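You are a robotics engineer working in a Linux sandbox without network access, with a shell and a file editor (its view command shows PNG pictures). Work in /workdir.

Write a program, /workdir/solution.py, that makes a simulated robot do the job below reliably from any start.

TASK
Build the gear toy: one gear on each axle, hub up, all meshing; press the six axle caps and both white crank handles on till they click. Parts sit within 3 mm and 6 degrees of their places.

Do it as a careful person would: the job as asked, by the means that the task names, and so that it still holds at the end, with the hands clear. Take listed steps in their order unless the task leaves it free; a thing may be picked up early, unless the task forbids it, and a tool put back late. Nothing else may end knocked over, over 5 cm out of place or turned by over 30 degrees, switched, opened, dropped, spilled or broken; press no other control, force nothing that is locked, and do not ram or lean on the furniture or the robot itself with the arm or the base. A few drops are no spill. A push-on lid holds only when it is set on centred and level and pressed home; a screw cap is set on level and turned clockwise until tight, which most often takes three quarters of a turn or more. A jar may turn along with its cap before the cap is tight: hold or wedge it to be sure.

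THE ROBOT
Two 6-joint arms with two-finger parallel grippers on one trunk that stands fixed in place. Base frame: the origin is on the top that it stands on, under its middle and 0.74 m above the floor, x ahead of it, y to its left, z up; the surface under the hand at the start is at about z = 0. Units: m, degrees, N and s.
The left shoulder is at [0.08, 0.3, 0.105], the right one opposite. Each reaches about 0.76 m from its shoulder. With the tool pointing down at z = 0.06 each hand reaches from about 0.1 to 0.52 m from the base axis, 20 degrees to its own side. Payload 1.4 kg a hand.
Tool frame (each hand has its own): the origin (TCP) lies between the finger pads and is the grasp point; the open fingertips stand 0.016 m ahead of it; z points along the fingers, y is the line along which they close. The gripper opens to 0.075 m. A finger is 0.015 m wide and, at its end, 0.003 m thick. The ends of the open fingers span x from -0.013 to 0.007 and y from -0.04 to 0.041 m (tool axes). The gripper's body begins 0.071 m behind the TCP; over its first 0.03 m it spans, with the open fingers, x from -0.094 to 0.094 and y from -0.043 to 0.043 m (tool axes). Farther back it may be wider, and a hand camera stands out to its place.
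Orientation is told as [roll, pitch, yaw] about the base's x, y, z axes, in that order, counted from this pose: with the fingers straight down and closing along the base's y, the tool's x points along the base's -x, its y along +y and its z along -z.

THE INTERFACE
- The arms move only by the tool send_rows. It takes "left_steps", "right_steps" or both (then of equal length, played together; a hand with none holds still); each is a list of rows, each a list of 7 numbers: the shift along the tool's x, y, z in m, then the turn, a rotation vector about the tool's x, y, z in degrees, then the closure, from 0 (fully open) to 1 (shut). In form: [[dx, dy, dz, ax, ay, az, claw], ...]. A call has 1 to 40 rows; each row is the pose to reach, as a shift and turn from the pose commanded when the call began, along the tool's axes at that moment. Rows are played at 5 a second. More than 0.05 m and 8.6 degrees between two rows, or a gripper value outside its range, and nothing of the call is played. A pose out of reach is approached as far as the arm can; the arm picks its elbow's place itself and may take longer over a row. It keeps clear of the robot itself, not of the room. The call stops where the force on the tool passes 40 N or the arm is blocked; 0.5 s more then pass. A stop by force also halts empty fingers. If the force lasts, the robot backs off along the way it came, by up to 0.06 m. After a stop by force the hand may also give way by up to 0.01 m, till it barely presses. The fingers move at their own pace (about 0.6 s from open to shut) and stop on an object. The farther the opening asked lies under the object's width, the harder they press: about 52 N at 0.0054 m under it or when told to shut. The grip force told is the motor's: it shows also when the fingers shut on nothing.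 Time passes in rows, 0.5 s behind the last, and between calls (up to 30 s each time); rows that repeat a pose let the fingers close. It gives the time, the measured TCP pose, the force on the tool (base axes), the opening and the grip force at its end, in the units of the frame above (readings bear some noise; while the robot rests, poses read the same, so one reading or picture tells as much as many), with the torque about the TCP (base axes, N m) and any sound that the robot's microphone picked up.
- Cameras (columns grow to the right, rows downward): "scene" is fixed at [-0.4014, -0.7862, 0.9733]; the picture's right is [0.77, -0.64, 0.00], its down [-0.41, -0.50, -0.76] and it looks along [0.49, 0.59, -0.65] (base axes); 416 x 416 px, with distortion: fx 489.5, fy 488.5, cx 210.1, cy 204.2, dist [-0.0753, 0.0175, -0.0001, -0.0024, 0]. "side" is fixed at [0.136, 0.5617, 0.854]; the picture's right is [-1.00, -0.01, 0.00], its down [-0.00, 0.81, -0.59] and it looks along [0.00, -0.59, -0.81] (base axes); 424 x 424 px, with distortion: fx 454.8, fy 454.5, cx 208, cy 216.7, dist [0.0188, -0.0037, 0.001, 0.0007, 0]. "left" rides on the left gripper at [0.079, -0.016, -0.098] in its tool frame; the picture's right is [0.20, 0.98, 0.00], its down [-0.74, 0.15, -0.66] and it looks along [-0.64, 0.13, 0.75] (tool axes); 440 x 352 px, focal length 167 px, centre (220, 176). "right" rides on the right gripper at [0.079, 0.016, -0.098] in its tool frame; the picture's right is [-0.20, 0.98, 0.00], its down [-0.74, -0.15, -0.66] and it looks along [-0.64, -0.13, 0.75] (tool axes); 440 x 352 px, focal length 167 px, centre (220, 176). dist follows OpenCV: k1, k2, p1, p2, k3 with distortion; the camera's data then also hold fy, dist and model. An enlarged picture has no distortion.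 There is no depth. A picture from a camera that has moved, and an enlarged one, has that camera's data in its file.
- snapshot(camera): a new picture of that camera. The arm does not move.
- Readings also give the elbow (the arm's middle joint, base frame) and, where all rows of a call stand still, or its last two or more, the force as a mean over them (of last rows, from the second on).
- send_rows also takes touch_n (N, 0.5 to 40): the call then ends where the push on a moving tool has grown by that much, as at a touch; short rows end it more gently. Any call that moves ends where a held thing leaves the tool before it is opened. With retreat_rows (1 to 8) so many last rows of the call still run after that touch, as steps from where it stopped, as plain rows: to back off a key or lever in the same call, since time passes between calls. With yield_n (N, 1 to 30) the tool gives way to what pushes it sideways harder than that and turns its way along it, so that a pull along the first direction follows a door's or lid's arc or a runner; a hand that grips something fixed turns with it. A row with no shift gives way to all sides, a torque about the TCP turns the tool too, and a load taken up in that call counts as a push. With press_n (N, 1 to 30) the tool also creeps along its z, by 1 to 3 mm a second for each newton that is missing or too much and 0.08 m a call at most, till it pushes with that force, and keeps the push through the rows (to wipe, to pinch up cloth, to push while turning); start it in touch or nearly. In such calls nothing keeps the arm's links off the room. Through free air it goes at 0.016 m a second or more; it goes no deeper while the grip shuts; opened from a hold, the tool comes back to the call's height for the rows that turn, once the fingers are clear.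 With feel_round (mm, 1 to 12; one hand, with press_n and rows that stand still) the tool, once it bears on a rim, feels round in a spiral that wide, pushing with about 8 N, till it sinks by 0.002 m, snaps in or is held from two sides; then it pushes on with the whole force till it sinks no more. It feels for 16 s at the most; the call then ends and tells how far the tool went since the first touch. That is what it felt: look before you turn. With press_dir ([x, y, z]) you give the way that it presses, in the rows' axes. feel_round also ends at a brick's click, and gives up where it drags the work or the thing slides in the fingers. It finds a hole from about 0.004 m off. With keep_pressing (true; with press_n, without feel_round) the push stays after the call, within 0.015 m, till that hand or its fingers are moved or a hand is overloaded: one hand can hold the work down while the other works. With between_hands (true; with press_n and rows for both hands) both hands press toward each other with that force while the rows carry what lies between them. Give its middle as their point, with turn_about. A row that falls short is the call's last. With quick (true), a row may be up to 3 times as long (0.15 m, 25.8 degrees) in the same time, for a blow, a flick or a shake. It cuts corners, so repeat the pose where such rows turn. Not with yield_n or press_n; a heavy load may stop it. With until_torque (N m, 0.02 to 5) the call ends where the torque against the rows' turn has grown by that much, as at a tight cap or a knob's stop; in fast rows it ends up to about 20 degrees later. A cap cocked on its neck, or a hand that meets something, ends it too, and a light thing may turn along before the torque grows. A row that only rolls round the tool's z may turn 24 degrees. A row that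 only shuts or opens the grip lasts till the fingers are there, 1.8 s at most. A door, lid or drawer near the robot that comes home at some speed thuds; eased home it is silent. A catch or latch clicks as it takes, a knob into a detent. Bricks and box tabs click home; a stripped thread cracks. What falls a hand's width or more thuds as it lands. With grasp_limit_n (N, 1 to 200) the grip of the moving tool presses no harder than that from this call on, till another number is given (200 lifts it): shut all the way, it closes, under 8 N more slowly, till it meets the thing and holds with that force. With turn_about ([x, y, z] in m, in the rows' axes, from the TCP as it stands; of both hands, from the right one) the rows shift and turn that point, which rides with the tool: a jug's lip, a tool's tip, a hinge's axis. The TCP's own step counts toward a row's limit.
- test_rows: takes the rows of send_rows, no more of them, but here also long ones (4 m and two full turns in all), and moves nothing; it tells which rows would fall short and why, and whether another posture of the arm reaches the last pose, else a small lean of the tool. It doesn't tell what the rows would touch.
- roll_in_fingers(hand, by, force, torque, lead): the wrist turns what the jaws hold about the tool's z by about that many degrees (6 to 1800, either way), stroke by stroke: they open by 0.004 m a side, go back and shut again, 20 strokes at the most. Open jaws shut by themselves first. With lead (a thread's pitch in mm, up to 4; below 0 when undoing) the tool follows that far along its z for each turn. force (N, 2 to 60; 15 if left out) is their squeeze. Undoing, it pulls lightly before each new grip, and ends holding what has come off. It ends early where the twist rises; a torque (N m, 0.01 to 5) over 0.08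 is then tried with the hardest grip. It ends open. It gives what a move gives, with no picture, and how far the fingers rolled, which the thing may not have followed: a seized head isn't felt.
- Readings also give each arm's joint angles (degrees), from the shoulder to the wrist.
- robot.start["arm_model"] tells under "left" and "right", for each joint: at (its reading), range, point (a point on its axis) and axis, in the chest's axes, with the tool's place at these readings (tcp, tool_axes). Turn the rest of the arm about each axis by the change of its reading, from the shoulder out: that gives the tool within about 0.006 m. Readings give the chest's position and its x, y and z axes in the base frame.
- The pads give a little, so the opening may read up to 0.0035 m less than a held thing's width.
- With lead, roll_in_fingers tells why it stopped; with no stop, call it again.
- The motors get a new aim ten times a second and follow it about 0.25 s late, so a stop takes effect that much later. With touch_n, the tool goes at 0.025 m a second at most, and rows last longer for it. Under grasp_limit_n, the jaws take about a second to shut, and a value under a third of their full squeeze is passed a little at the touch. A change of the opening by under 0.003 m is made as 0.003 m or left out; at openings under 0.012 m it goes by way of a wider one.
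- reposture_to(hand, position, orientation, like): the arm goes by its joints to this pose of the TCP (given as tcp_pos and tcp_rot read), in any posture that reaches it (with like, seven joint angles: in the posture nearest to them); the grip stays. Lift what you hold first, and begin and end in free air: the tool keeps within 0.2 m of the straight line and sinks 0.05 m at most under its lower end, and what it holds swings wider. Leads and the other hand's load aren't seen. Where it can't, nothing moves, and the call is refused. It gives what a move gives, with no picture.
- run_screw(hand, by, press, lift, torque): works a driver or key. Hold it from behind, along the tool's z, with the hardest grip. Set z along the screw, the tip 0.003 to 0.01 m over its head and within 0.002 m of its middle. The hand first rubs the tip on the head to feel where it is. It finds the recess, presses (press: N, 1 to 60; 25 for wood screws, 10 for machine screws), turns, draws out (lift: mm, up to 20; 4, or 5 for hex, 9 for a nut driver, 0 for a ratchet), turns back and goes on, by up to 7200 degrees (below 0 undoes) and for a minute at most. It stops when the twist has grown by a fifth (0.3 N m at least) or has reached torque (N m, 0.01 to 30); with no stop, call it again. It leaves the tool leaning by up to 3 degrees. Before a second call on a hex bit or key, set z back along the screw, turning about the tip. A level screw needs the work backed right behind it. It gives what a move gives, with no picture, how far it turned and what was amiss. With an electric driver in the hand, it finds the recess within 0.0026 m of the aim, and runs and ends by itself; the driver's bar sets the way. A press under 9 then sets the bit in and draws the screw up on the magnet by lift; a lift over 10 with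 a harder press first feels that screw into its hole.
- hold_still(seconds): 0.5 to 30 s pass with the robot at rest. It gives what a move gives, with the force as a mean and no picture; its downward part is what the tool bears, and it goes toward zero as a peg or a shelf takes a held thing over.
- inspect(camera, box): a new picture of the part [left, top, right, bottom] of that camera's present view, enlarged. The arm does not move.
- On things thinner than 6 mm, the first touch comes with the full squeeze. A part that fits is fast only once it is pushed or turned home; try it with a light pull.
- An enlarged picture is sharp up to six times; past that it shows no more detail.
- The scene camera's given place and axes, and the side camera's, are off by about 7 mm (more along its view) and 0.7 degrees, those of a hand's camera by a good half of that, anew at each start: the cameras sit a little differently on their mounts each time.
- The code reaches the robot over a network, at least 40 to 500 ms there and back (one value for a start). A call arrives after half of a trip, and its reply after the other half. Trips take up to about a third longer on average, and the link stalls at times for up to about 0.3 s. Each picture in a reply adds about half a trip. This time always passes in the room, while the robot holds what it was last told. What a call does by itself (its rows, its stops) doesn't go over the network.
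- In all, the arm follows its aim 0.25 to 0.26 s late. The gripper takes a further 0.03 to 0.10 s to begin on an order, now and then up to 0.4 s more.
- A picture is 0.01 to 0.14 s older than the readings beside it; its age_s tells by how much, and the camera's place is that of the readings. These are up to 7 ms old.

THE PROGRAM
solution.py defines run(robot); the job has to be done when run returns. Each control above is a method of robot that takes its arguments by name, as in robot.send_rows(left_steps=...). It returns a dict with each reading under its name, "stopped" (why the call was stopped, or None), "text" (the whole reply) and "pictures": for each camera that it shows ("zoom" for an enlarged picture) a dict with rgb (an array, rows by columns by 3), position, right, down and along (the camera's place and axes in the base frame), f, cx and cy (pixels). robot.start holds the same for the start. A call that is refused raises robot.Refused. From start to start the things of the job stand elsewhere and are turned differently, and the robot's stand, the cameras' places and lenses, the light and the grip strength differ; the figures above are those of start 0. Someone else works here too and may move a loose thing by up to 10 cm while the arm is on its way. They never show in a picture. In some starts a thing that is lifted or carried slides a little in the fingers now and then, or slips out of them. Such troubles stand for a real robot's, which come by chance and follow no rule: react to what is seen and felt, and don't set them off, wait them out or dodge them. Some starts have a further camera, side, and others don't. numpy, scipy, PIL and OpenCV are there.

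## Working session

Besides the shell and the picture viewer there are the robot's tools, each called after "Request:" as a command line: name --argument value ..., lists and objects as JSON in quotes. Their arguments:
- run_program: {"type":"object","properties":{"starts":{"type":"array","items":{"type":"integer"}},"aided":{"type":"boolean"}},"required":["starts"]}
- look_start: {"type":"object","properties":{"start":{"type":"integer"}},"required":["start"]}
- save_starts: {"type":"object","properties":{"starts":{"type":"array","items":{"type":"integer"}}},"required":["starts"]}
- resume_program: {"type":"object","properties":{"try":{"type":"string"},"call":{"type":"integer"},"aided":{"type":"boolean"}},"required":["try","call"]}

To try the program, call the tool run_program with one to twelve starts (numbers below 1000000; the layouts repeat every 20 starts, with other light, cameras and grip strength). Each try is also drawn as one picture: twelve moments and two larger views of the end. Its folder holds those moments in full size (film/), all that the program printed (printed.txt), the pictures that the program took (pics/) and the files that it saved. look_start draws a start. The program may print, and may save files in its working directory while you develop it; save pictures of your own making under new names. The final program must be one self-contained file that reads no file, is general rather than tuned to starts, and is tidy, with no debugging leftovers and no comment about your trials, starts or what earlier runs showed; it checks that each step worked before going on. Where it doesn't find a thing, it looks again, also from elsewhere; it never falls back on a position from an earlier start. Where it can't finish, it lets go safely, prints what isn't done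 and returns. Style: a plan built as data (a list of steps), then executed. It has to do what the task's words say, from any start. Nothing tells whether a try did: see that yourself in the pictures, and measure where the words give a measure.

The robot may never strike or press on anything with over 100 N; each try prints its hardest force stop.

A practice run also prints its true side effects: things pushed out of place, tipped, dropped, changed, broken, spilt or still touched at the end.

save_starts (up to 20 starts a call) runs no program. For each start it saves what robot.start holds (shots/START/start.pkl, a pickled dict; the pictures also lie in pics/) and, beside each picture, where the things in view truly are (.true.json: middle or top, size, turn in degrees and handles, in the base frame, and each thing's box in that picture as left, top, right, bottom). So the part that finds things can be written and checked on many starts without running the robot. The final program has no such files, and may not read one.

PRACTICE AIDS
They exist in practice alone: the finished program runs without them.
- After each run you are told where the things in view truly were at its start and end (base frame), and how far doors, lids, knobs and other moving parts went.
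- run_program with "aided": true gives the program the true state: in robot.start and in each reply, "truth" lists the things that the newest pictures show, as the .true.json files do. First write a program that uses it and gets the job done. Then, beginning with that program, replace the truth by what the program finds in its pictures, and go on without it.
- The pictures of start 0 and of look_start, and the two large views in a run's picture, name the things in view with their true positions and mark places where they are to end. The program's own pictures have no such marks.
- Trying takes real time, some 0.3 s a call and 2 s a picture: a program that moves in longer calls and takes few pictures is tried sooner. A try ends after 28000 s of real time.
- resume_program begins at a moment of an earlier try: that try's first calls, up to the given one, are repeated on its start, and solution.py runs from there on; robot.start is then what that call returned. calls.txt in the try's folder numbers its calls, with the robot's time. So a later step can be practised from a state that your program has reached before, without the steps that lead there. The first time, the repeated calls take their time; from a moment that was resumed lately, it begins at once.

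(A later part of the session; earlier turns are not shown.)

```bash
cd /workdir; cat src/f_arm.py src/i_plan.py
```

```text
# ---------------------------------------------------------------- one arm

class Trouble(Exception):
    """A step did not go as planned."""


def camera_pose(picture):
    u, _, vt = np.linalg.svd(np.array([picture["right"], picture["down"], picture["along"]], float).T)
    return pose(u @ vt, picture["position"])


class Arm:
    """An arm with its camera. Poses are those of the tool as it truly stands, by the calibration.

    The joints are springs with friction: a joint's command has to lead its goal by its slack, the
    way it moves, and by more where it is to press.
    """

    ROW_SHIFT, ROW_TURN = 0.045, 8 * DEG
    STIFFNESS = np.array([80, 80, 80, 10, 10, 10])
    SLACK = np.array([0.22, 0.55, 0.45, 0.3, 0.35, 0.42]) * DEG
    RUN_UP = np.array([0.8, 2.4, 1.8, 1.6, 1.2, 1.5]) * DEG
    # How far the joints' zeros, the foot's pose and the tool's pose may differ from the readings.
    ERROR_SPREAD = np.r_[np.array([0.5, 0.7, 0.7, 2.5, 2, 2.5]) * DEG, np.array([10, 6, 3]) * MM,
                         np.array([0.7, 0.7, 0.5]) * DEG, np.full(3, 0.7 * MM), np.full(3, 0.5 * DEG)]

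    def __init__(self, robot, name):
        self.robot, self.name = robot, name
        self.linkage = Linkage(robot.start["arm_model"][name], np.array(robot.start["chest position"]))
        self.side = np.sign(self.linkage.foot[1])
        self.set_errors(np.zeros(18))
        self.claw, self.clicks = 0.0, 0
        self.load = None  # the part in the fingers, with its pose in the tool's frame
        self.shunned = []  # grasps that did not work
        self.misreadings = [np.zeros(6)]  # how the tool's pose by the camera's place differs from its reading
        self.take_reading(robot.start)
        self.goal, self.command, self.bias, self.adrift = self.q, self.q, np.zeros(6), True
        self.way = None  # the way each joint came to rest, while the arm stands settled
        picture = robot.start["pictures"][name]
        self.mount = self.listed_mount = inverse(self.linkage.forward(self.q)) @ camera_pose(picture)
        self.lens = View(picture, self.mount)

    # -- where the tool is

    def set_errors(self, errors):
        self.zeros = errors[:6]
        self.stand = shifted(turned(np.eye(4), rot(errors[9:12]), self.linkage.foot), errors[6:9])
        self.flange = nudged(np.eye(4), errors[12:])

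    def place(self, q):
        return self.stand @ self.linkage.forward(q + self.zeros) @ self.flange

    def joints(self, T):
        return self.linkage.solve(inverse(self.stand) @ T @ inverse(self.flange)) - self.zeros

    @property
    def tool(self):
        return self.place(self.q)

    def take_reading(self, reply):
        roll, pitch, yaw = np.array(reply[f"{self.name}_tcp_rot"]) * DEG
        R = rot(Z * yaw) @ rot(Y * pitch) @ rot(X * roll) @ TOOL_DOWN
        self.reading = pose(R, reply[f"{self.name}_tcp_pos"])
        self.q = self.linkage.solve(self.reading @ nudged(np.eye(4), np.median(self.misreadings, axis=0)))
        self.gap = reply[f"{self.name}_finger_gap"]
        self.clicks += any(word in str(reply.get("heard")) for word in ("snap", "click"))
        self.reply = reply  #dev

    def aimed(self, point, tilt, spin=0.0, at=(0, 0, 0)):
        """The pose that has the tool's point `at` on the point, the fingers tilted away from the shoulder."""
        R = rot(Z * (heading(point - self.linkage.foot) + spin)) @ rot(-Y * tilt) @ TOOL_DOWN
        return pose(R, point - R @ np.array(at, float))

    def around_shoulder(self, inward, radius, height):
        """The point so many degrees toward the other arm from straight ahead of this one."""
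        return self.linkage.foot * [1, 1, 0] + radius * level(-self.side * inward * DEG) + Z * height

    # -- pictures

    def look(self, at=None, zoom=1.0):
        """A picture, enlarged around a point."""
        size = self.lens.size
        self.lens.camera = self.tool @ self.mount
        middle = size / 2 if at is None else self.lens.project(at)[0] + 0.5
        half = size / 2 / zoom
        middle = np.clip(middle, half, size - half)
        box = [float(v) for v in (*(middle - half), *(middle + half))]
        picture = self.robot.inspect(camera=self.name, box=box)["pictures"]["zoom"]
        T = camera_pose(picture) @ inverse(self.listed_mount)
        self.misreadings.append(difference(inverse(self.reading) @ T, np.eye(4)))
        self.q = self.linkage.solve(T)
        view = View(picture, self.tool @ self.mount)
        carried = np.split(self.load.outline, len(self.load.kind.bodies)) if self.load else []
        view.cover([apply(self.tool, piece) for piece in finger_pieces(self.gap) + [GRIPPER_BODY] + carried])
        return view

    def look_closely(self, point, radius):
        """A picture that is just filled by a ball around the point."""
        self.lens.camera = self.tool @ self.mount
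        pixels = self.lens.project(point + radius * np.vstack([np.eye(3), -np.eye(3)]) @ self.lens.camera[:3, :3].T)[0]
        return self.look(point, float(np.clip((self.lens.size / np.ptp(pixels, axis=0)).min(), 1, 6)))

    def find_mount(self):
        """Measures how the camera sits on the gripper, from the fingers in its pictures."""
        views = [self.look().uncovered(), self.look(self.tool[:3, 3], 2.5).uncovered()]
        for view in views:
            view.camera = self.listed_mount
        shape, doubt = fingers_shape(self.gap, self.listed_mount[:3, 3]), spread(3, 0.4)
        guesses = [pose(p=shift * 4 * MM) for shift in np.vstack([0 * X, np.eye(3), -np.eye(3)])]
        fits = [fit(shape, guess, views[:1], doubt, (14, 10, 7, 4), anchor=np.eye(4)) for guess in guesses]
        best = fit(shape, max(fits, key=lambda f: f.support).pose, views, doubt, (6, 4, 3, 2), anchor=np.eye(4))
        self.mount = inverse(best.pose) @ self.listed_mount
        return best.share > 0.5

    # -- moves

    def rows(self, commands):
        origin = inverse(self.linkage.forward(self.command))
        steps = [origin @ self.linkage.forward(q) for q in commands]
        return {f"{self.name}_steps": [[*map(float, (*T[:3, 3], *rot_vector(T[:3, :3]) / DEG)), self.claw] for T in steps]}

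    def allows(self, commands):
        """Whether the robot would play these commands in full."""
        picks = np.unique(np.linspace(0, len(commands) - 1, 40).round().astype(int))
        reply = self.robot.test_rows(**self.rows([commands[k] for k in picks]))
        note("  test", reply["text"][:300].replace("\n", " | "), level=2) if "fall short" in reply["text"] else 0  #dev
        return f"{self.name} hand would fall short" not in reply

    def play(self, commands):
        """Commands these joint angles, one a row."""
        self.way = None
        for first in range(0, len(commands), 40):
            reply = self.robot.send_rows(**self.rows(commands[first:first + 40]))
            self.take_reading(reply)
            if reply["stopped"] or "out of reach" in reply["text"]:
                self.goal, self.command, self.adrift = self.q, self.q, True
                note("STOP", reply["stopped"], reply["text"][-250:])  #dev
                raise Trouble(f"the {self.name} arm was stopped")
            self.command = commands[:first + 40][-1]

    def through(self, *stations, pace=1.0):
        """Commands that lead through these joint angles, within the limits of a row."""
        commands = [self.command]
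        for station in stations:
            count, excess = 0, 2
            while excess > 1:
                count = max(count + 1, int(count * excess))
                path = np.linspace(commands[-1], station, count + 1)
                poses = [self.linkage.forward(q) for q in path]
                steps = np.array([difference(a, b) for a, b in zip(poses[1:], poses)]).reshape(-1, 2, 3)
                excess = (np.linalg.norm(steps, axis=2) / [self.ROW_SHIFT, self.ROW_TURN]).max() / pace
            commands += list(path[1:])
        return commands[1:]

    def move(self, *goals, pace=1.0):
        """Goes roughly through these joint angles."""
        stations = [goal + self.bias for goal in goals]
        self.play(self.through(*stations, stations[-1], pace=pace))
        self.goal = goals[-1]

    def anchor(self):
        """Tells the robot the commanded pose outright, where it is not known exactly. Needs free air."""
        if self.adrift:
            T = self.linkage.forward(self.goal)
            R = T[:3, :3] @ TOOL_DOWN
            angles = np.array([np.arctan2(R[2, 1], R[2, 2]), -np.arcsin(R[2, 0]), heading(R[:, 0])]) / DEG
            self.take_reading(self.robot.reposture_to(hand=self.name, position=T[:3, 3].tolist(), orientation=angles.tolist()))
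            self.command, self.bias, self.adrift = self.goal, np.zeros(6), False

    def learn_bias(self):
        """Corrects the coming commands by how far the settled tool is off its goal."""
        scale = 1 / np.repeat([0.3 * MM, 0.15 * DEG], 3)
        J = self.linkage.jacobian(self.goal) * scale[:, None]
        miss = difference(self.linkage.forward(self.goal), self.linkage.forward(self.q)) * scale
        self.bias = np.clip(self.bias + np.linalg.solve(J.T @ J + np.eye(6) / (0.6 * DEG) ** 2, J.T @ miss), -2 * DEG, 2 * DEG)

    def settle(self, T):
        """Brings the tool to the pose. Each joint runs up the way it turns to go on down, so it arrives alike each time."""
        goal = self.joints(T)
        for _ in range(3):
            way = np.where(self.joints(shifted(T, -Z * 5 * MM)) - goal < -0.02 * DEG, -1, 1)
            if self.way is not None and np.abs(goal - self.goal).max() < 5 * DEG:
                way = self.way
                self.learn_bias()
            end = goal + self.bias + way * self.SLACK
            self.play(self.through(*[end - way * self.RUN_UP * share for share in (1, 1, 0.5, 0.2, 0.05, 0, 0)], pace=0.5))
            self.goal, self.way = goal, way
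            miss = apply(self.tool, FINGERTIP) - apply(T, FINGERTIP)
            note("  settle", miss / MM, difference(self.tool, T)[3:] / DEG, level=2)  #dev
            if np.linalg.norm(miss * [1, 1, 0.5]) < 1.2 * MM:
                break

    def glide(self, T, step=2 * MM):
        """Moves the tool along a straight line, by so much a row."""
        start, lead = self.place(self.goal), self.command - self.goal
        run, goal = difference(T, start), self.joints(T)
        count = int(np.ceil(max(np.linalg.norm(run[:3]) / step, np.linalg.norm(run[3:]) * 0.06 / step, 1)))
        moving = np.abs(goal - self.goal) > 0.08 * DEG
        lead = np.where(moving & ((lead - self.bias) * (goal - self.goal) < 0), self.bias + np.sign(goal - self.goal) * self.SLACK, lead)
        commands = [self.joints(nudged(start, run * k / count)) + lead for k in range(1, count + 1)]
        self.play(self.through(*commands, commands[-1]))
        self.goal = goal

    def shortfall(self):
        """How far above its goal the fingertips have stayed."""
        return (apply(self.tool, FINGERTIP) - apply(self.place(self.goal), FINGERTIP))[2]

    def relax(self):
        """Makes the place where the tool is its goal, so that it no longer presses."""
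        self.goal = self.q
        self.play(self.through(self.goal + self.bias, self.goal + self.bias, pace=0.25))

    def push(self, force, point):
        """Presses with this force at a point of the tool, without turning the tool."""
        J = self.linkage.jacobian(self.goal, apply(self.linkage.forward(self.goal), point))[:3]
        give = J.T @ force / self.STIFFNESS
        end = self.goal + self.bias + give + np.clip(give, -self.SLACK, self.SLACK)
        self.play(self.through(end, end, pace=0.2))

    def set_gap(self, *gaps):
        """Moves the fingers through these openings and waits for them."""
        claws = [float(np.clip(1 - gap / OPEN, 0, 1)) for gap in gaps]
        rows = [[0.0] * 6 + [claw] for claw in claws + claws[-1:]]
        self.claw = claws[-1]
        self.take_reading(self.robot.send_rows(**{f"{self.name}_steps": rows}))


# ---------------------------------------------------------------- choosing grasps and routes

RELAY_COST = 4.0
OPENINGS = ((8 * MM, 0.0), (4.5 * MM, 1.0))  # the play between the open fingers and the part, and its cost


@dataclass
class Grasp:
    cost: float = np.inf
    arm: Arm = None
    tool: np.ndarray = None
    gap: float = OPEN


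@functools.cache
def gripper_model(gap):
    """Points of the gripper, and the room that each needs: the more, the farther it is from the fingertips."""
    points = gripper_points(gap)
    return points, 0.05 * np.maximum(np.linalg.norm(points - FINGERTIP, axis=1) - 0.025, 0)


@functools.cache
def holds_for(kind):
    """Tool poses in the part's frame that differ by more than a turn under which the part looks the same."""
    best, lowest, passing = kind.grip
    phases = np.linspace(0, 2 * np.pi / kind.teeth, 36 // kind.teeth, endpoint=False) if kind.teeth else [0.0]
    holds = []
    for tilt in (np.arange(-30, 50, 7.5) if kind.teeth else np.arange(-180, 180, 7.5)) * DEG:
        R = rot(-Y * tilt) @ TOOL_DOWN
        height = max(best, lowest + passing * np.cos(tilt) + FINGERTIP_HALF_WIDTH * abs(np.sin(tilt)))
        holds += list(axis_turns(phases) @ pose(R, Z * height - R @ (FINGERTIP - Z * passing)))
    return holds


@functools.cache
def spins_for(kind):
    return axis_turns(np.linspace(0, 2 * np.pi, kind.teeth or 36, endpoint=False))


def squared(kind, T):
    """The same pose of a round part, with its y axis level."""
    if kind.teeth:
        return T
    across = unit(np.cross(Z, T[:3, 2])) if abs(T[2, 2]) < 0.99 else unit(np.cross(T[:3, 2], X))
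    return pose(np.c_[np.cross(across, T[:3, 2]), across, T[:3, 2]], T[:3, 3])


def posture_costs(arm, tools, rise):
    """How awkward these tool poses are for the arm, which also has to hover above them."""
    q = arm.joints(tools)
    margin = np.minimum(arm.linkage.margin(q), arm.linkage.margin(arm.joints(shifted(tools, Z * rise))))
    tilt = np.arctan2(-tools[:, 2, 0], -tools[:, 2, 2])
    costs = (np.exp(-np.maximum(margin, 0) / (6 * DEG)) * 2 + ((tilt - 5 * DEG) / (30 * DEG)) ** 2
             + (q[:, 4] / (50 * DEG)) ** 2 + (q[:, 5] / (120 * DEG)) ** 2)
    for T in arm.shunned:
        alike = np.einsum("nij,ij->n", tools[:, :3, :3], T[:3, :3]) > 1 + 2 * np.cos(14 * DEG)
        costs += 8 * alike * (np.linalg.norm(tools[:, :3, 3] - T[:3, 3], axis=1) < 0.025)
    wrist = (tools[:, :3, 3] - 0.17 * tools[:, :3, 2] - 0.044 * tools[:, :3, 0])[:, None, :2]
    links = wrist + (arm.linkage.foot[:2] - wrist) * np.linspace(0, 0.8, 9)[:, None]
    clear = np.linalg.norm(links, axis=2).min(1) > Bench.POLE_RADIUS + 0.045
    return np.where((margin > 3 * DEG) & clear & (tools[:, 2, 2] < -0.4), costs, np.inf)


class Site:
    """A pose of a part at which it is to be taken or left, with what stands around it."""

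    def __init__(self, part, obstacles, weight=0.7):
        self.kind, self.pose, self.weight = part.kind, squared(part.kind, part.pose), weight
        self.solids = Solids(obstacles).near(part.middle, 0.22)
        self.beside = self.solids.tops > part.outline[:, 2].min() + 2.5 * MM
        self.rise = 0.045 if part.kind.teeth else 0.025

    def crowding(self, tool, gap):
        points, room = gripper_model(gap)
        clearances = (self.solids.distances(apply(tool, points)) - room).min(1)
        if clearances.min() < -0.8 * MM:
            return np.inf
        return 2 * (np.maximum(1 - clearances[self.beside] / (3 * MM), 0) ** 2).sum()

    def grasp(self, arm, hold, near=None, spare=0.0):
        """The best grasp with this hold, if possible near some joint angles. It may end so much too high."""
        tools = self.pose @ spins_for(self.kind) @ hold
        costs, best = self.weight * posture_costs(arm, tools, self.rise), Grasp()
        if near is not None:
            costs += np.minimum(np.abs(arm.joints(tools) - near).max(1) / (10 * DEG), 1.5)
        for k, (play, extra) in itertools.product(np.argsort(costs)[:14], OPENINGS):
            if costs[k] + extra + 0.25 < best.cost:
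                cost = costs[k] + extra + self.crowding(shifted(tools[k], Z * spare), self.kind.width + play)
                best = Grasp(cost, arm, tools[k], self.kind.width + play) if cost < best.cost else best
        return best

    def costs(self, arms, wanted=True):
        """For each arm and hold, the cost of its best grasp."""
        choices = list(itertools.product(arms, holds_for(self.kind)))
        return np.array([self.grasp(*choice).cost if needed else np.inf
                         for choice, needed in zip(choices, np.broadcast_to(wanted, len(choices)))])


def pick_site(bench, part):
    part_at_rest = bench.resting(part)
    return Site(part_at_rest, bench.obstacles(without=part) + part_at_rest.prisms())


def seat_site(bench, step, part=None):
    return Site(Part(step.kind, bench.seat(step)), bench.obstacles(without=part), weight=1.5)


def free_spots(bench, part, count=7):
    """Roomy places on the mat or the table, far apart."""
    radius = part.kind.size / 2
    grid = np.array(list(itertools.product(np.arange(0.12, 0.55, 0.012), np.arange(-0.3, 0.3, 0.012), [0.0])))
    solids = Solids(bench.obstacles(without=part))
    to_mat = solids.distances(grid)[1]
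    grid[to_mat < 0, 2] = MAT_TOP
    room = solids.distances(grid + Z * 5 * MM)[2:].min(0)
    edge = np.abs(Solids([(*bench.floors()[1][:4], -1, 1)]).distances(grid)[0])
    score = np.minimum(np.minimum(room - radius, 0.05), 3 * (edge - radius)) - 0.03 * np.hypot(grid[:, 0] - 0.3, grid[:, 1])
    score[(room < radius + 8 * MM) | (edge < radius + 3 * MM)] = -np.inf
    spots = []
    while len(spots) < count and np.isfinite(score.max()):
        spots.append(grid[score.argmax()])
        score[np.linalg.norm(grid - spots[-1], axis=1) < 0.09] = -np.inf
    return spots


def layovers(bench, part):
    """Ways to put a part down for a new grasp: the site where it is let go, and the one where it comes to lie."""
    kind, obstacles = part.kind, bench.obstacles(without=part)
    tilts = [(0, 0)]
    if part.pose[2, 2] < 0.5:
        tilts += {HANDLE: [(89, 89)], CAP: [(32, 0), (110, 110)]}.get(kind, [])

    def site(spot, tilt, azimuth):
        R = rot(Z * azimuth) @ rot(Y * tilt * DEG)
        origin = spot - R[:, 2] * [1, 1, 0] * kind.height / 2 - Z * (kind.outline @ R[2]).min()
        there = Part(kind, pose(R, origin))
        return Site(there, obstacles + (there.prisms()[:1] if kind.teeth else []))

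    found = []
    for spot, (left_at, lies_at) in itertools.product(free_spots(bench, part), tilts):
        for azimuth in np.linspace(0, 2 * np.pi, 8 if left_at else 1, endpoint=False):
            left = site(spot, left_at, azimuth)
            found.append((left, left if left_at == lies_at else site(spot, lies_at, 0.0)))
    return found


@dataclass
class Route:
    """How a part is taken, and where it is put down on its way, if anywhere."""
    cost: float
    part: Part
    arm: Arm
    hold: np.ndarray
    layover: Site = None


def best_route(bench, parts, step):
    """The cheapest way to get one of these parts to the step's seat."""
    choices = list(itertools.product(bench.arms, holds_for(step.kind)))
    seating = seat_site(bench, step).costs(bench.arms)
    picking = {part: pick_site(bench, part).costs(bench.arms) for part in parts}

    def route(part, leaving, extra=0.0, layover=None):
        costs = picking[part] + leaving + extra
        return Route(costs.min(), part, *choices[costs.argmin()], layover)

    best = min((route(part, seating) for part in parts), key=lambda r: r.cost)
    part = min(parts, key=lambda p: picking[p].min() - 3 * p.pose[2, 2])
    if best.cost > RELAY_COST + picking[part].min() + seating.min() + 1.5:
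        stops = layovers(bench, part)
        tables = {site: site.costs(bench.arms) for site in set(itertools.chain(*stops))}
        leaving, taking = (np.array([tables[stop[k]] for stop in stops]) for k in range(2))
        remaining = (taking + seating).min(1)
        for _ in range(2):
            onward = (leaving + remaining[:, None]).min(0) + RELAY_COST
            remaining = np.minimum(remaining, (taking + onward).min(1))
        best = min([best] + [route(part, costs, RELAY_COST + rest, stop[0])
                             for stop, costs, rest in zip(stops, leaving, remaining)], key=lambda r: r.cost)
    if not np.isfinite(best.cost):
        raise Trouble(f"no grasp gets the {step.kind.name} to its place")
    return best
```

```bash
cd /workdir; cat src/j_scout.py src/h_bench.py
```

```text
# ---------------------------------------------------------------- getting about and looking

LIFT = -np.eye(6)[1]  # the turn of the shoulder that raises the hand
# Where the hand goes to search the bench: degrees toward the other arm, reach, height and tilt.
LOOKOUTS = [(-12, 0.40, 0.19, 16), (35, 0.40, 0.17, 16), (62, 0.30, 0.14, 5), (72, 0.21, 0.13, 0),
            (25, 0.22, 0.135, 0), (-20, 0.24, 0.15, 3)]
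REST = (-15, 0.25, 0.16, 12)


def in_sight(distance):
    """The point of the tool's frame that lies so far in front of the camera, clear of the fingers."""
    return np.array([0.079 - 0.25 * distance, 0, 0.96 * distance - 0.098])


class Scout:
    """Moves the arms over the bench and keeps the picture of it up to date."""

    def __init__(self, bench):
        self.bench, self.arms = bench, bench.arms
        self.busy = None  # the arm that is not at rest

    # -- getting about

    @staticmethod
    def posture(arm, inward, reach, height, tilt):
        return arm.joints(arm.aimed(arm.around_shoulder(inward, reach, height), tilt * DEG))

    def park(self):
        if self.busy:
            self.travel(self.busy, self.posture(self.busy, *REST))
            self.busy = None

    def travel(self, arm, goal):
        """Goes to these joint angles, clear of everything but no higher than needed."""
        if self.busy is not arm:
            self.park()
        self.busy = arm
        points = gripper_model(round(arm.gap, 3))[0]
        points = np.vstack([points, arm.load.outline]) if arm.load else points
        solids = Solids(self.bench.obstacles() + [slab(pose(p=Z * 0.025), (4000, 4000, 0))])

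        def clear(stations):
            return all(solids.distances(apply(arm.place(q), points)).min() > 12 * MM
                       for a, b in zip(stations, stations[1:])
                       for q in np.linspace(a, b, 2 + int(np.abs((b - a) * [3, 3, 2, 1.5, 1.5, 0.7]).max() / 0.15)))

        for lift, via in itertools.product(np.arange(0, 45, 3) * DEG, range(3)):
            start, end = arm.goal + LIFT * lift, goal + LIFT * lift
            stations = [start, [start, np.r_[end[0], start[1:]], np.r_[start[0], end[1:]]][via], end]
            if clear(stations) and arm.allows(arm.through(*stations, goal)):
                if arm.adrift:
                    arm.move(start)
                    arm.anchor()
                arm.move(*stations, goal, pace=0.6 if arm.load else 0.9)
                return
        raise Trouble(f"the {arm.name} arm finds no free way")

    # -- calibration

    def viewpoints(self, arm, point, count):
        """Postures that look at a point and differ as much as they can, in a handy order."""
        choices = []
        for distance, tilt, spin, aside in itertools.product((0.2, 0.25), (0, 12, 25, 38), range(-70, 71, 35), (-0.05, 0.05)):
            T = arm.aimed(point + Y * aside, tilt * DEG, spin * DEG, in_sight(distance))
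            if T[2, 3] > 0.105 and arm.linkage.margin(arm.joints(T)) > 4 * DEG:
                choices.append(arm.joints(T))
        chosen = [min(choices, key=lambda q: np.abs(q - arm.q).max())]
        while len(chosen) < min(count, len(choices)):
            chosen.append(max(choices, key=lambda q: np.linalg.norm((q - chosen) * [3, 2, 2, 1, 1.5, 0.6], axis=1).min()))
        tour = [chosen.pop(0)]
        while chosen:
            tour.append(chosen.pop(np.abs(chosen - tour[-1]).max(1).argmin()))
        return tour

    def sightings_of_base(self, arm):
        """From several postures: the joint angles, and the tool's pose on the base as the camera sees it."""
        sightings = []
        self.locate_base(arm)
        for q in self.viewpoints(arm, self.bench.base[:3, 3], 7):
            arm.move(q)
            view = arm.look()
            found = self.find_base(view)
            if found.share > 0.6:
                views = [view, arm.look(found.position, 2)]
                self.bench.base = fit(self.bench.toy_shape(), found.pose, views, spread(20, 6), (4, 3, 2)).pose
                sightings.append((arm, arm.q, inverse(self.bench.base) @ arm.tool))
            note("  sighting", arm.name, found.share, found.position / MM, heading(found.pose[:3, 0]) / DEG, level=2)  #dev
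        return sightings

    def explain(self, sightings):
        """Sets the arms' errors and the base's pose that best explain the sightings. Tells how far off each remains."""
        flat = pose(rot(Z * heading(self.bench.base[:3, 0])), [*self.bench.base[:2, 3], BOARD_LEVEL])
        noise = np.array([0.6 * MM, 0.6 * MM, 0.35 * MM, 0.1 * DEG, 0.1 * DEG, 0.17 * DEG])

        def misses(x):
            for arm, errors in zip(self.arms, x[6:].reshape(2, -1)):
                arm.set_errors(errors * Arm.ERROR_SPREAD)
            self.bench.base = nudged(flat, x[:6] * [0.1, 0.1, 1.5 * MM, 0.4 * DEG, 0.4 * DEG, 1])
            return np.r_[x, np.ravel([difference(arm.place(q), self.bench.base @ T) / noise for arm, q, T in sightings])]

        unknowns = 6 + 2 * len(Arm.ERROR_SPREAD)
        solution = least_squares(misses, np.zeros(unknowns), loss="soft_l1", f_scale=2.5).x
        return np.sqrt((misses(solution)[unknowns:].reshape(-1, 6) ** 2).mean(1))

    def calibrate(self):
        """Measures where the cameras and hands truly are, with the toy's base as the target."""
        for arm in self.arms:
            arm.anchor()
            for tilt in (12, 25, 0):
                arm.move(self.posture(arm, *REST[:3], tilt))
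                if arm.find_mount():
                    break
        for _ in range(3):
            sightings = []
            for arm in self.arms:
                arm.set_errors(np.zeros(len(Arm.ERROR_SPREAD)))
                sightings += self.sightings_of_base(arm)
                self.park()
            misses = self.explain(sightings)
            note("calibration", misses, self.bench.base[:3, 3] / MM, self.bench.base[:3, 2] / DEG)  #dev
            good = [sighting for sighting, miss in zip(sightings, misses) if miss < 3]
            if min(sum(sighting[0] is arm for sighting in good) for arm in self.arms) >= 5 and len(good) > len(sightings) - 3:
                self.explain(good)
                return
        raise Trouble("the hands' cameras do not agree on where the toy's base is")

    # -- the toy

    def find_base(self, view):
        """The base's pose in a wide view, from its axles and the gears on them."""
        bench, shape = self.bench, self.bench.toy_shape()
        gears = [step for step in bench.mounted if step.kind.teeth]
        marks = [(point, range(len(gears), len(AXLES))) for point in brass_places(view) if len(gears) < len(AXLES) - 1]
        if gears:
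            plan = bench_plan(view, BOARD_LEVEL + DISC_TOP * MM)
            marks += [(point, [step.axle]) for step in gears for point in likely_places(step.kind, plan)]

        def best(guesses):
            fits = [fit(shape, guess, [view], spread(20, 6), (24, 16, 10, 6, 4, 3)) for guess in guesses]
            return max(fits, key=lambda found: found.support, default=Fit(np.eye(4)))

        found = best(base_guesses(marks) + ([] if bench.base is None else [bench.base]))
        guesses = found.pose @ axis_turns([0] if gears else [0, np.pi])
        return max((shaken(shape, best([guess]), [view], spread(20, 6), 9 * MM, 0.7) for guess in guesses), key=merit)

    def locate_base(self, arm):
        """Finds the base wherever it stands."""
        for x, y, distance in ((0.38, 0, 0.27), (0.36, 0.1, 0.27), (0.36, -0.08, 0.24), (0.45, 0, 0.25), (0.3, 0, 0.25)):
            self.travel(arm, arm.joints(arm.aimed(np.array([x, y * arm.side, BOARD_LEVEL]), 24 * DEG, 0, in_sight(distance))))
            view = arm.look()
            found = self.find_base(view)
            note("locate base", found.share, found.support, found.position / MM, heading(found.pose[:3, 0]) / DEG)  #dev
            if found.share > 0.55 and found.support > 60:
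                views = [view, arm.look(found.position, 2)]
                self.bench.base = fit(self.bench.toy_shape(), found.pose, views, spread(20, 6), (4, 3, 2)).pose
                return
        raise Trouble("the toy's base is not to be seen")

    def check_base(self, arm, close):
        """Refines the base's pose from where the arm is, with the help of a close view. Gives both views."""
        bench, shape = self.bench, self.bench.toy_shape()
        views = [arm.look((apply(arm.tool, Z * 0.03) + bench.base[:3, 3]) / 2, 1.6), close]
        doubt = spread((4, 4, 2), (0.5, 0.5, 1))
        found = shaken(shape, fit(shape, bench.base, views[:1], doubt, (14, 9, 6, 4)), views[:1], doubt, 5 * MM, 0.62)
        note("  base", found.share, found.support, difference(found.pose, bench.base) / [MM, MM, MM, DEG, DEG, DEG], level=2)  #dev
        if found.share < 0.5:
            keep("base_lost", views, shape, found.pose)  #dev
            return None
        bench.base = fit(shape, found.pose, views, doubt, (5, 3, 2), anchor=bench.base).pose
        keep("base", views, shape, bench.base)  #dev
        return views

    def check_mounted(self, step, views):
        """Refines the turn of a mounted part, and tells how high above its seat it is; None if it does not show there."""
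        bench, kind = self.bench, step.kind
        T = bench.base @ bench.mounted[step]
        others = [(other.kind.shape, bench.base @ place) for other, place in bench.mounted.items() if other != step]
        doubt = spread((0.4, 0.4, 3), (1, 1, 10))
        turns = np.arange(-2, 3) * 2 * np.pi / 5 / kind.teeth if kind.teeth else [0.0]
        found = max((fit(kind.shape, guess, views, doubt, (9, 6, 4, 3), others) for guess in T @ axis_turns(turns)), key=merit)
        note("  mounted", kind.name, found.share, found.support, difference(found.pose, T) / [MM, MM, MM, DEG, DEG, DEG], level=2)  #dev
        keep("mounted%d" % step.axle, views, kind.shape, found.pose)  #dev
        if found.share < 0.4:
            return None
        yaw = heading((inverse(bench.base) @ found.pose)[:3, 0])
        bench.mounted[step] = pose(rot(Z * yaw), bench.mounted[step][:3, 3])
        return (found.position - T[:3, 3]) @ T[:3, 2]

    # -- loose parts

    def examine(self, arm, kind, point, error, without=None):
        """The pose of such a part near the point, from a close look; None if there is none."""
        others = self.bench.screens(point, without)
        view = arm.look_closely(point, 0.55 * kind.size + error)
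        found = recognise(kind, view, point, error, others)
        if found.share < 0.3:
            keep("none", [view], kind.shape, found.pose)  #dev
            return None
        middle = kind.middle(found.pose)
        if np.linalg.norm(middle - point) > 4 * MM or found.share < 0.55:
            view = arm.look_closely(middle, 0.6 * kind.size + 4 * MM)
            found = max(fit(kind.shape, found.pose, [view], spread(6, 15), (8, 5, 3), others),
                        recognise(kind, view, middle, 6 * MM, others), key=merit)
        keep("examine", [view], kind.shape, found.pose)  #dev
        note("  examine", kind.name, found.share, kind.middle(found.pose) / MM, found.axis, level=2)  #dev
        return found.pose if is_convincing(kind, found, view) else None

    def missing(self, kind):
        count = 1 if kind.teeth else len(AXLES) if kind is CAP else sum(gear.crank for gear in GEARS)
        return count - sum(part.kind is kind for part in self.bench.loose + self.bench.mounted_parts())

    def is_known(self, kind, point):
        return any(np.linalg.norm((part.middle - point) * [1, 1, 0.3]) < (1 if part.kind is kind else 0.6) * max(part.kind.radius, 0.016)
                   for part in self.bench.loose + self.bench.mounted_parts())

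    def look_around(self, arm, kinds):
        """Adds the missing parts that the arm sees from where it is. Gives its views."""
        wide = arm.look()
        views = [arm.look(wide.eye + wide.rays(wide.size * [share, 0.25]), 2) for share in (0.25, 0.5, 0.75)]
        for view in views:
            plans = {height: bench_plan(view, MAT_TOP + height) for height in (3 * MM, 11 * MM)}
            for kind in kinds:
                for point in likely_places(kind, plans[11 * MM if kind.teeth else 3 * MM]) if self.missing(kind) else ():
                    point = self.bench.surface_point(view, point, (12 if kind.teeth else 7) * MM)
                    if not self.missing(kind) or self.is_known(kind, point):
                        continue
                    found = recognise(kind, view, point, (10 if kind is CAP else 20) * MM, tries=2)
                    if not self.is_known(kind, kind.middle(found.pose)) and is_convincing(kind, found, view, 0.3):
                        T = self.examine(arm, kind, kind.middle(found.pose), 8 * MM)
                        if T is not None and not self.is_known(kind, kind.middle(T)):
                            self.bench.loose.append(Part(kind, T))
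                            note("found", kind.name, kind.middle(T) / MM, T[:3, 2])  #dev
        return views

    def survey(self):
        """Finds the mat and all the parts."""
        views = []
        for arm, lookout in itertools.product(self.arms[::-1], LOOKOUTS):
            self.travel(arm, self.posture(arm, *lookout))
            views += self.look_around(arm, GEARS + [HANDLE, CAP])
        mat = find_mat(views)
        note("mat", mat.share, mat.position / MM, heading(mat.pose[:3, 0]) / DEG)  #dev
        self.bench.mat = pose(rot(Z * heading(mat.pose[:3, 0])), [*mat.position[:2], MAT_TOP])

    def parts_of(self, kind):
        """The loose parts of a kind; if none is known, it searches till it finds one."""
        def known():
            return [part for part in self.bench.loose if part.kind is kind]

        if not known() and self.busy:
            self.travel(self.busy, self.busy.goal + LIFT * 8 * DEG)
            self.look_around(self.busy, [kind])
        for arm, lookout in itertools.product(sorted(self.arms, key=lambda arm: arm is not self.busy), LOOKOUTS):
            if not known():
                self.travel(arm, self.posture(arm, *lookout))
                self.look_around(arm, [kind])
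        if not known():
            raise Trouble(f"no {kind.name} is to be seen")
        return known()

    def check_load(self, arm, doubt, also=None):
        """Measures how the part sits in the fingers. Gives the view, which may also show some point."""
        kind = arm.load.kind
        if not -4 * MM < arm.gap - kind.width < 2.5 * MM:
            raise Trouble(f"the {kind.name} is not in the fingers")
        middle = apply(arm.tool, arm.load.middle)
        toward = np.zeros(3) if also is None else unit(also - middle) * 8 * MM
        close = arm.look_closely(middle + toward, 0.55 * kind.size + 2 * MM + np.linalg.norm(toward))
        view, tool = close.uncovered(), arm.tool
        T, fingers = tool @ arm.load.pose, [(Hulls(finger_pieces(arm.gap)), tool)]
        found = fit(kind.shape, T, [view], spread(*doubt, tool[:3, :3]), (14, 9, 6, 4, 3), fingers)
        if found.share < 0.55:
            turns = [rot(tool[:3, 1] * angle) @ T[:3, :3] for angle in np.arange(-40, 41, 5) * DEG]
            found = max(found, recognise(kind, view, kind.middle(T), 8 * MM, fingers, turns), key=merit)
        keep("load", [view], kind.shape, found.pose)  #dev
        note("  load", found.share, found.support, arm.gap / MM, difference(inverse(tool) @ found.pose, arm.load.pose) / [MM, MM, MM, DEG, DEG, DEG], level=2)  #dev
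        if found.share < 0.35:
            raise Trouble(f"the {kind.name} does not show in the fingers")
        arm.load.pose = inverse(tool) @ found.pose
        return close


# ---------------------------------------------------------------- what is where

@dataclass(frozen=True)
class Step:
    """A part of this kind is to sit on this axle, or on the crank pin of this axle's gear."""
    kind: Kind
    axle: int

    def __str__(self):
        return f"{self.kind.name} at axle {self.axle + 1}"


@dataclass(eq=False)
class Part:
    kind: Kind
    pose: np.ndarray

    @property
    def middle(self):
        return self.kind.middle(self.pose)

    @property
    def outline(self):
        return apply(self.pose, self.kind.outline)

    def prisms(self):
        return [(self.pose @ pose(p=(x, y, 0)), 0, 0, *sizes) for x, y, *sizes in self.kind.bodies]


def slab(T, size):
    """The prism that reaches down from a rounded rectangle."""
    length, width, radius = np.array(size) * MM
    return T, length / 2 - radius, width / 2 - radius, radius, -1, 0


class Solids:
    """Prisms with rounded corners: (pose, half length, half width, radius, bottom, top)."""

    def __init__(self, prisms):
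        self.prisms = prisms
        self.frames = np.float32([inverse(prism[0])[:3] for prism in prisms])
        self.sizes = np.float32([prism[1:] for prism in prisms]).T[..., None]
        self.tops = np.array([prism[0][2, 3] + prism[5] for prism in prisms])

    def distances(self, points):
        """From each prism to each point; negative inside."""
        x, y, z = np.moveaxis(self.frames @ np.float32(np.c_[points, np.ones(len(points))].T), 1, 0)
        half_x, half_y, radius, bottom, top = self.sizes

        def corner(a, b):
            return np.sqrt(np.maximum(a, 0) ** 2 + np.maximum(b, 0) ** 2) + np.minimum(np.maximum(a, b), 0)

        return corner(corner(np.abs(x) - half_x, np.abs(y) - half_y) - radius, np.maximum(bottom - z, z - top))

    def near(self, point, reach):
        return Solids([prism for prism, distance in zip(self.prisms, self.distances([point])[:, 0]) if distance < reach])


class Bench:
    """The toy, the mat and the loose parts, as last seen."""

    POLE_RADIUS, SHOULDER_RADIUS = 0.055, 0.055

    def __init__(self, arms):
        self.arms = arms
        self.base = self.mat = None
        self.loose = []
        self.mounted = {}  # each finished step, and its part's pose on the base

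    # -- the toy

    def toy_shape(self):
        shape = Shape().add(BASE_SHAPE, np.zeros(3))
        for axle in AXLES:
            shape.add(AXLE_SHAPE, axle)
        for step, T in self.mounted.items():
            if step.kind.teeth:
                shape.add(HUB_SHAPE, T[:3, 3]).solid(step.kind.radius / MM, 0, WASHER_TOP + DISC_TOP, T[:2, 3] / MM)
            else:
                shape.add(step.kind.shape, T[:3, 3])
        return shape

    def neighbours(self, axle):
        return [step for step in self.mounted if step.kind.teeth and abs(step.axle - axle) == 1]

    def bearing_on(self, step):
        """The mounted gears whose turn the step's seat depends on."""
        return self.neighbours(step.axle) if step.kind.teeth else [Step(TRAIN[step.axle], step.axle)] * (step.kind is HANDLE)

    def seat(self, step):
        """The pose in which the step's part belongs. A gear has its teeth in the gaps of its neighbour."""
        axle = AXLES[step.axle]
        if step.kind is CAP:
            return self.base @ pose(p=axle + Z * CAP_SEAT * MM)
        if step.kind is HANDLE:
            return self.base @ self.mounted[Step(TRAIN[step.axle], step.axle)] @ pose(p=np.r_[PIN_AT, HANDLE_SEAT] * MM)
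        yaw = 0.0
        for other in self.neighbours(step.axle):
            line = heading(axle - AXLES[other.axle])
            phase = (heading(self.mounted[other][:3, 0]) - line) * other.kind.teeth
            yaw = line + np.pi + (np.pi - wrapped(phase)) / step.kind.teeth
        return self.base @ pose(rot(Z * yaw), axle + Z * WASHER_TOP * MM)

    def mounted_parts(self):
        return [Part(step.kind, self.base @ T) for step, T in self.mounted.items()]

    # -- what is in the way

    def floors(self):
        """The table, the mat and the board."""
        slabs = [(np.eye(4), (4000, 4000, 0)), (self.mat, MAT_SIZE), (self.base, BOARD_SIZE)]
        return [slab(T, size) for T, size in slabs if T is not None]

    def obstacles(self, without=None):
        prisms = self.floors() + [(np.eye(4), 0, 0, self.POLE_RADIUS, 0, 1)]
        prisms += [(pose(p=arm.linkage.foot), 0, 0, self.SHOULDER_RADIUS, -1, 0.09) for arm in self.arms]
        if self.base is not None:
            prisms += [(self.base @ pose(p=axle), 0, 0, AXLE_RADIUS * MM, 0, AXLE_TOP * MM) for axle in AXLES]
        for part in self.loose + self.mounted_parts():
            prisms += part.prisms() if part is not without else []
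        return prisms

    def screens(self, point, without=None):
        """What may hide a thing at the point."""
        parts = [part for part in self.loose if part is not without and np.linalg.norm(part.middle - point) < 0.1]
        return [(part.kind.shape, part.pose) for part in parts] + [(self.toy_shape(), self.base)]

    def resting(self, part):
        """The part, moved up or down till it touches what it lies on."""
        floors, lifts = Solids(self.floors()), np.arange(-6, 6.1, 0.25) * MM
        outline = part.outline
        free = [lift for lift in lifts if floors.distances(outline + Z * lift).min() > -0.3 * MM]
        lift = free[0] if free and free[0] > lifts[0] else 0.0
        return Part(part.kind, shifted(part.pose, Z * lift))

    def surface_point(self, view, point, height):
        """Where the line of sight to a point comes within this height of a surface."""
        ray = unit(point - view.eye)
        line = view.eye + ray * ((np.arange(45, -1, -1) * MM + height - view.eye[2]) / min(ray[2], -0.1))[:, None]
        discs = [part.prisms()[0] for part in self.mounted_parts() if part.kind.teeth]
        return line[np.argmax(Solids(self.floors() + discs).distances(line - Z * height).min(0) < 0.5 * MM)]
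```

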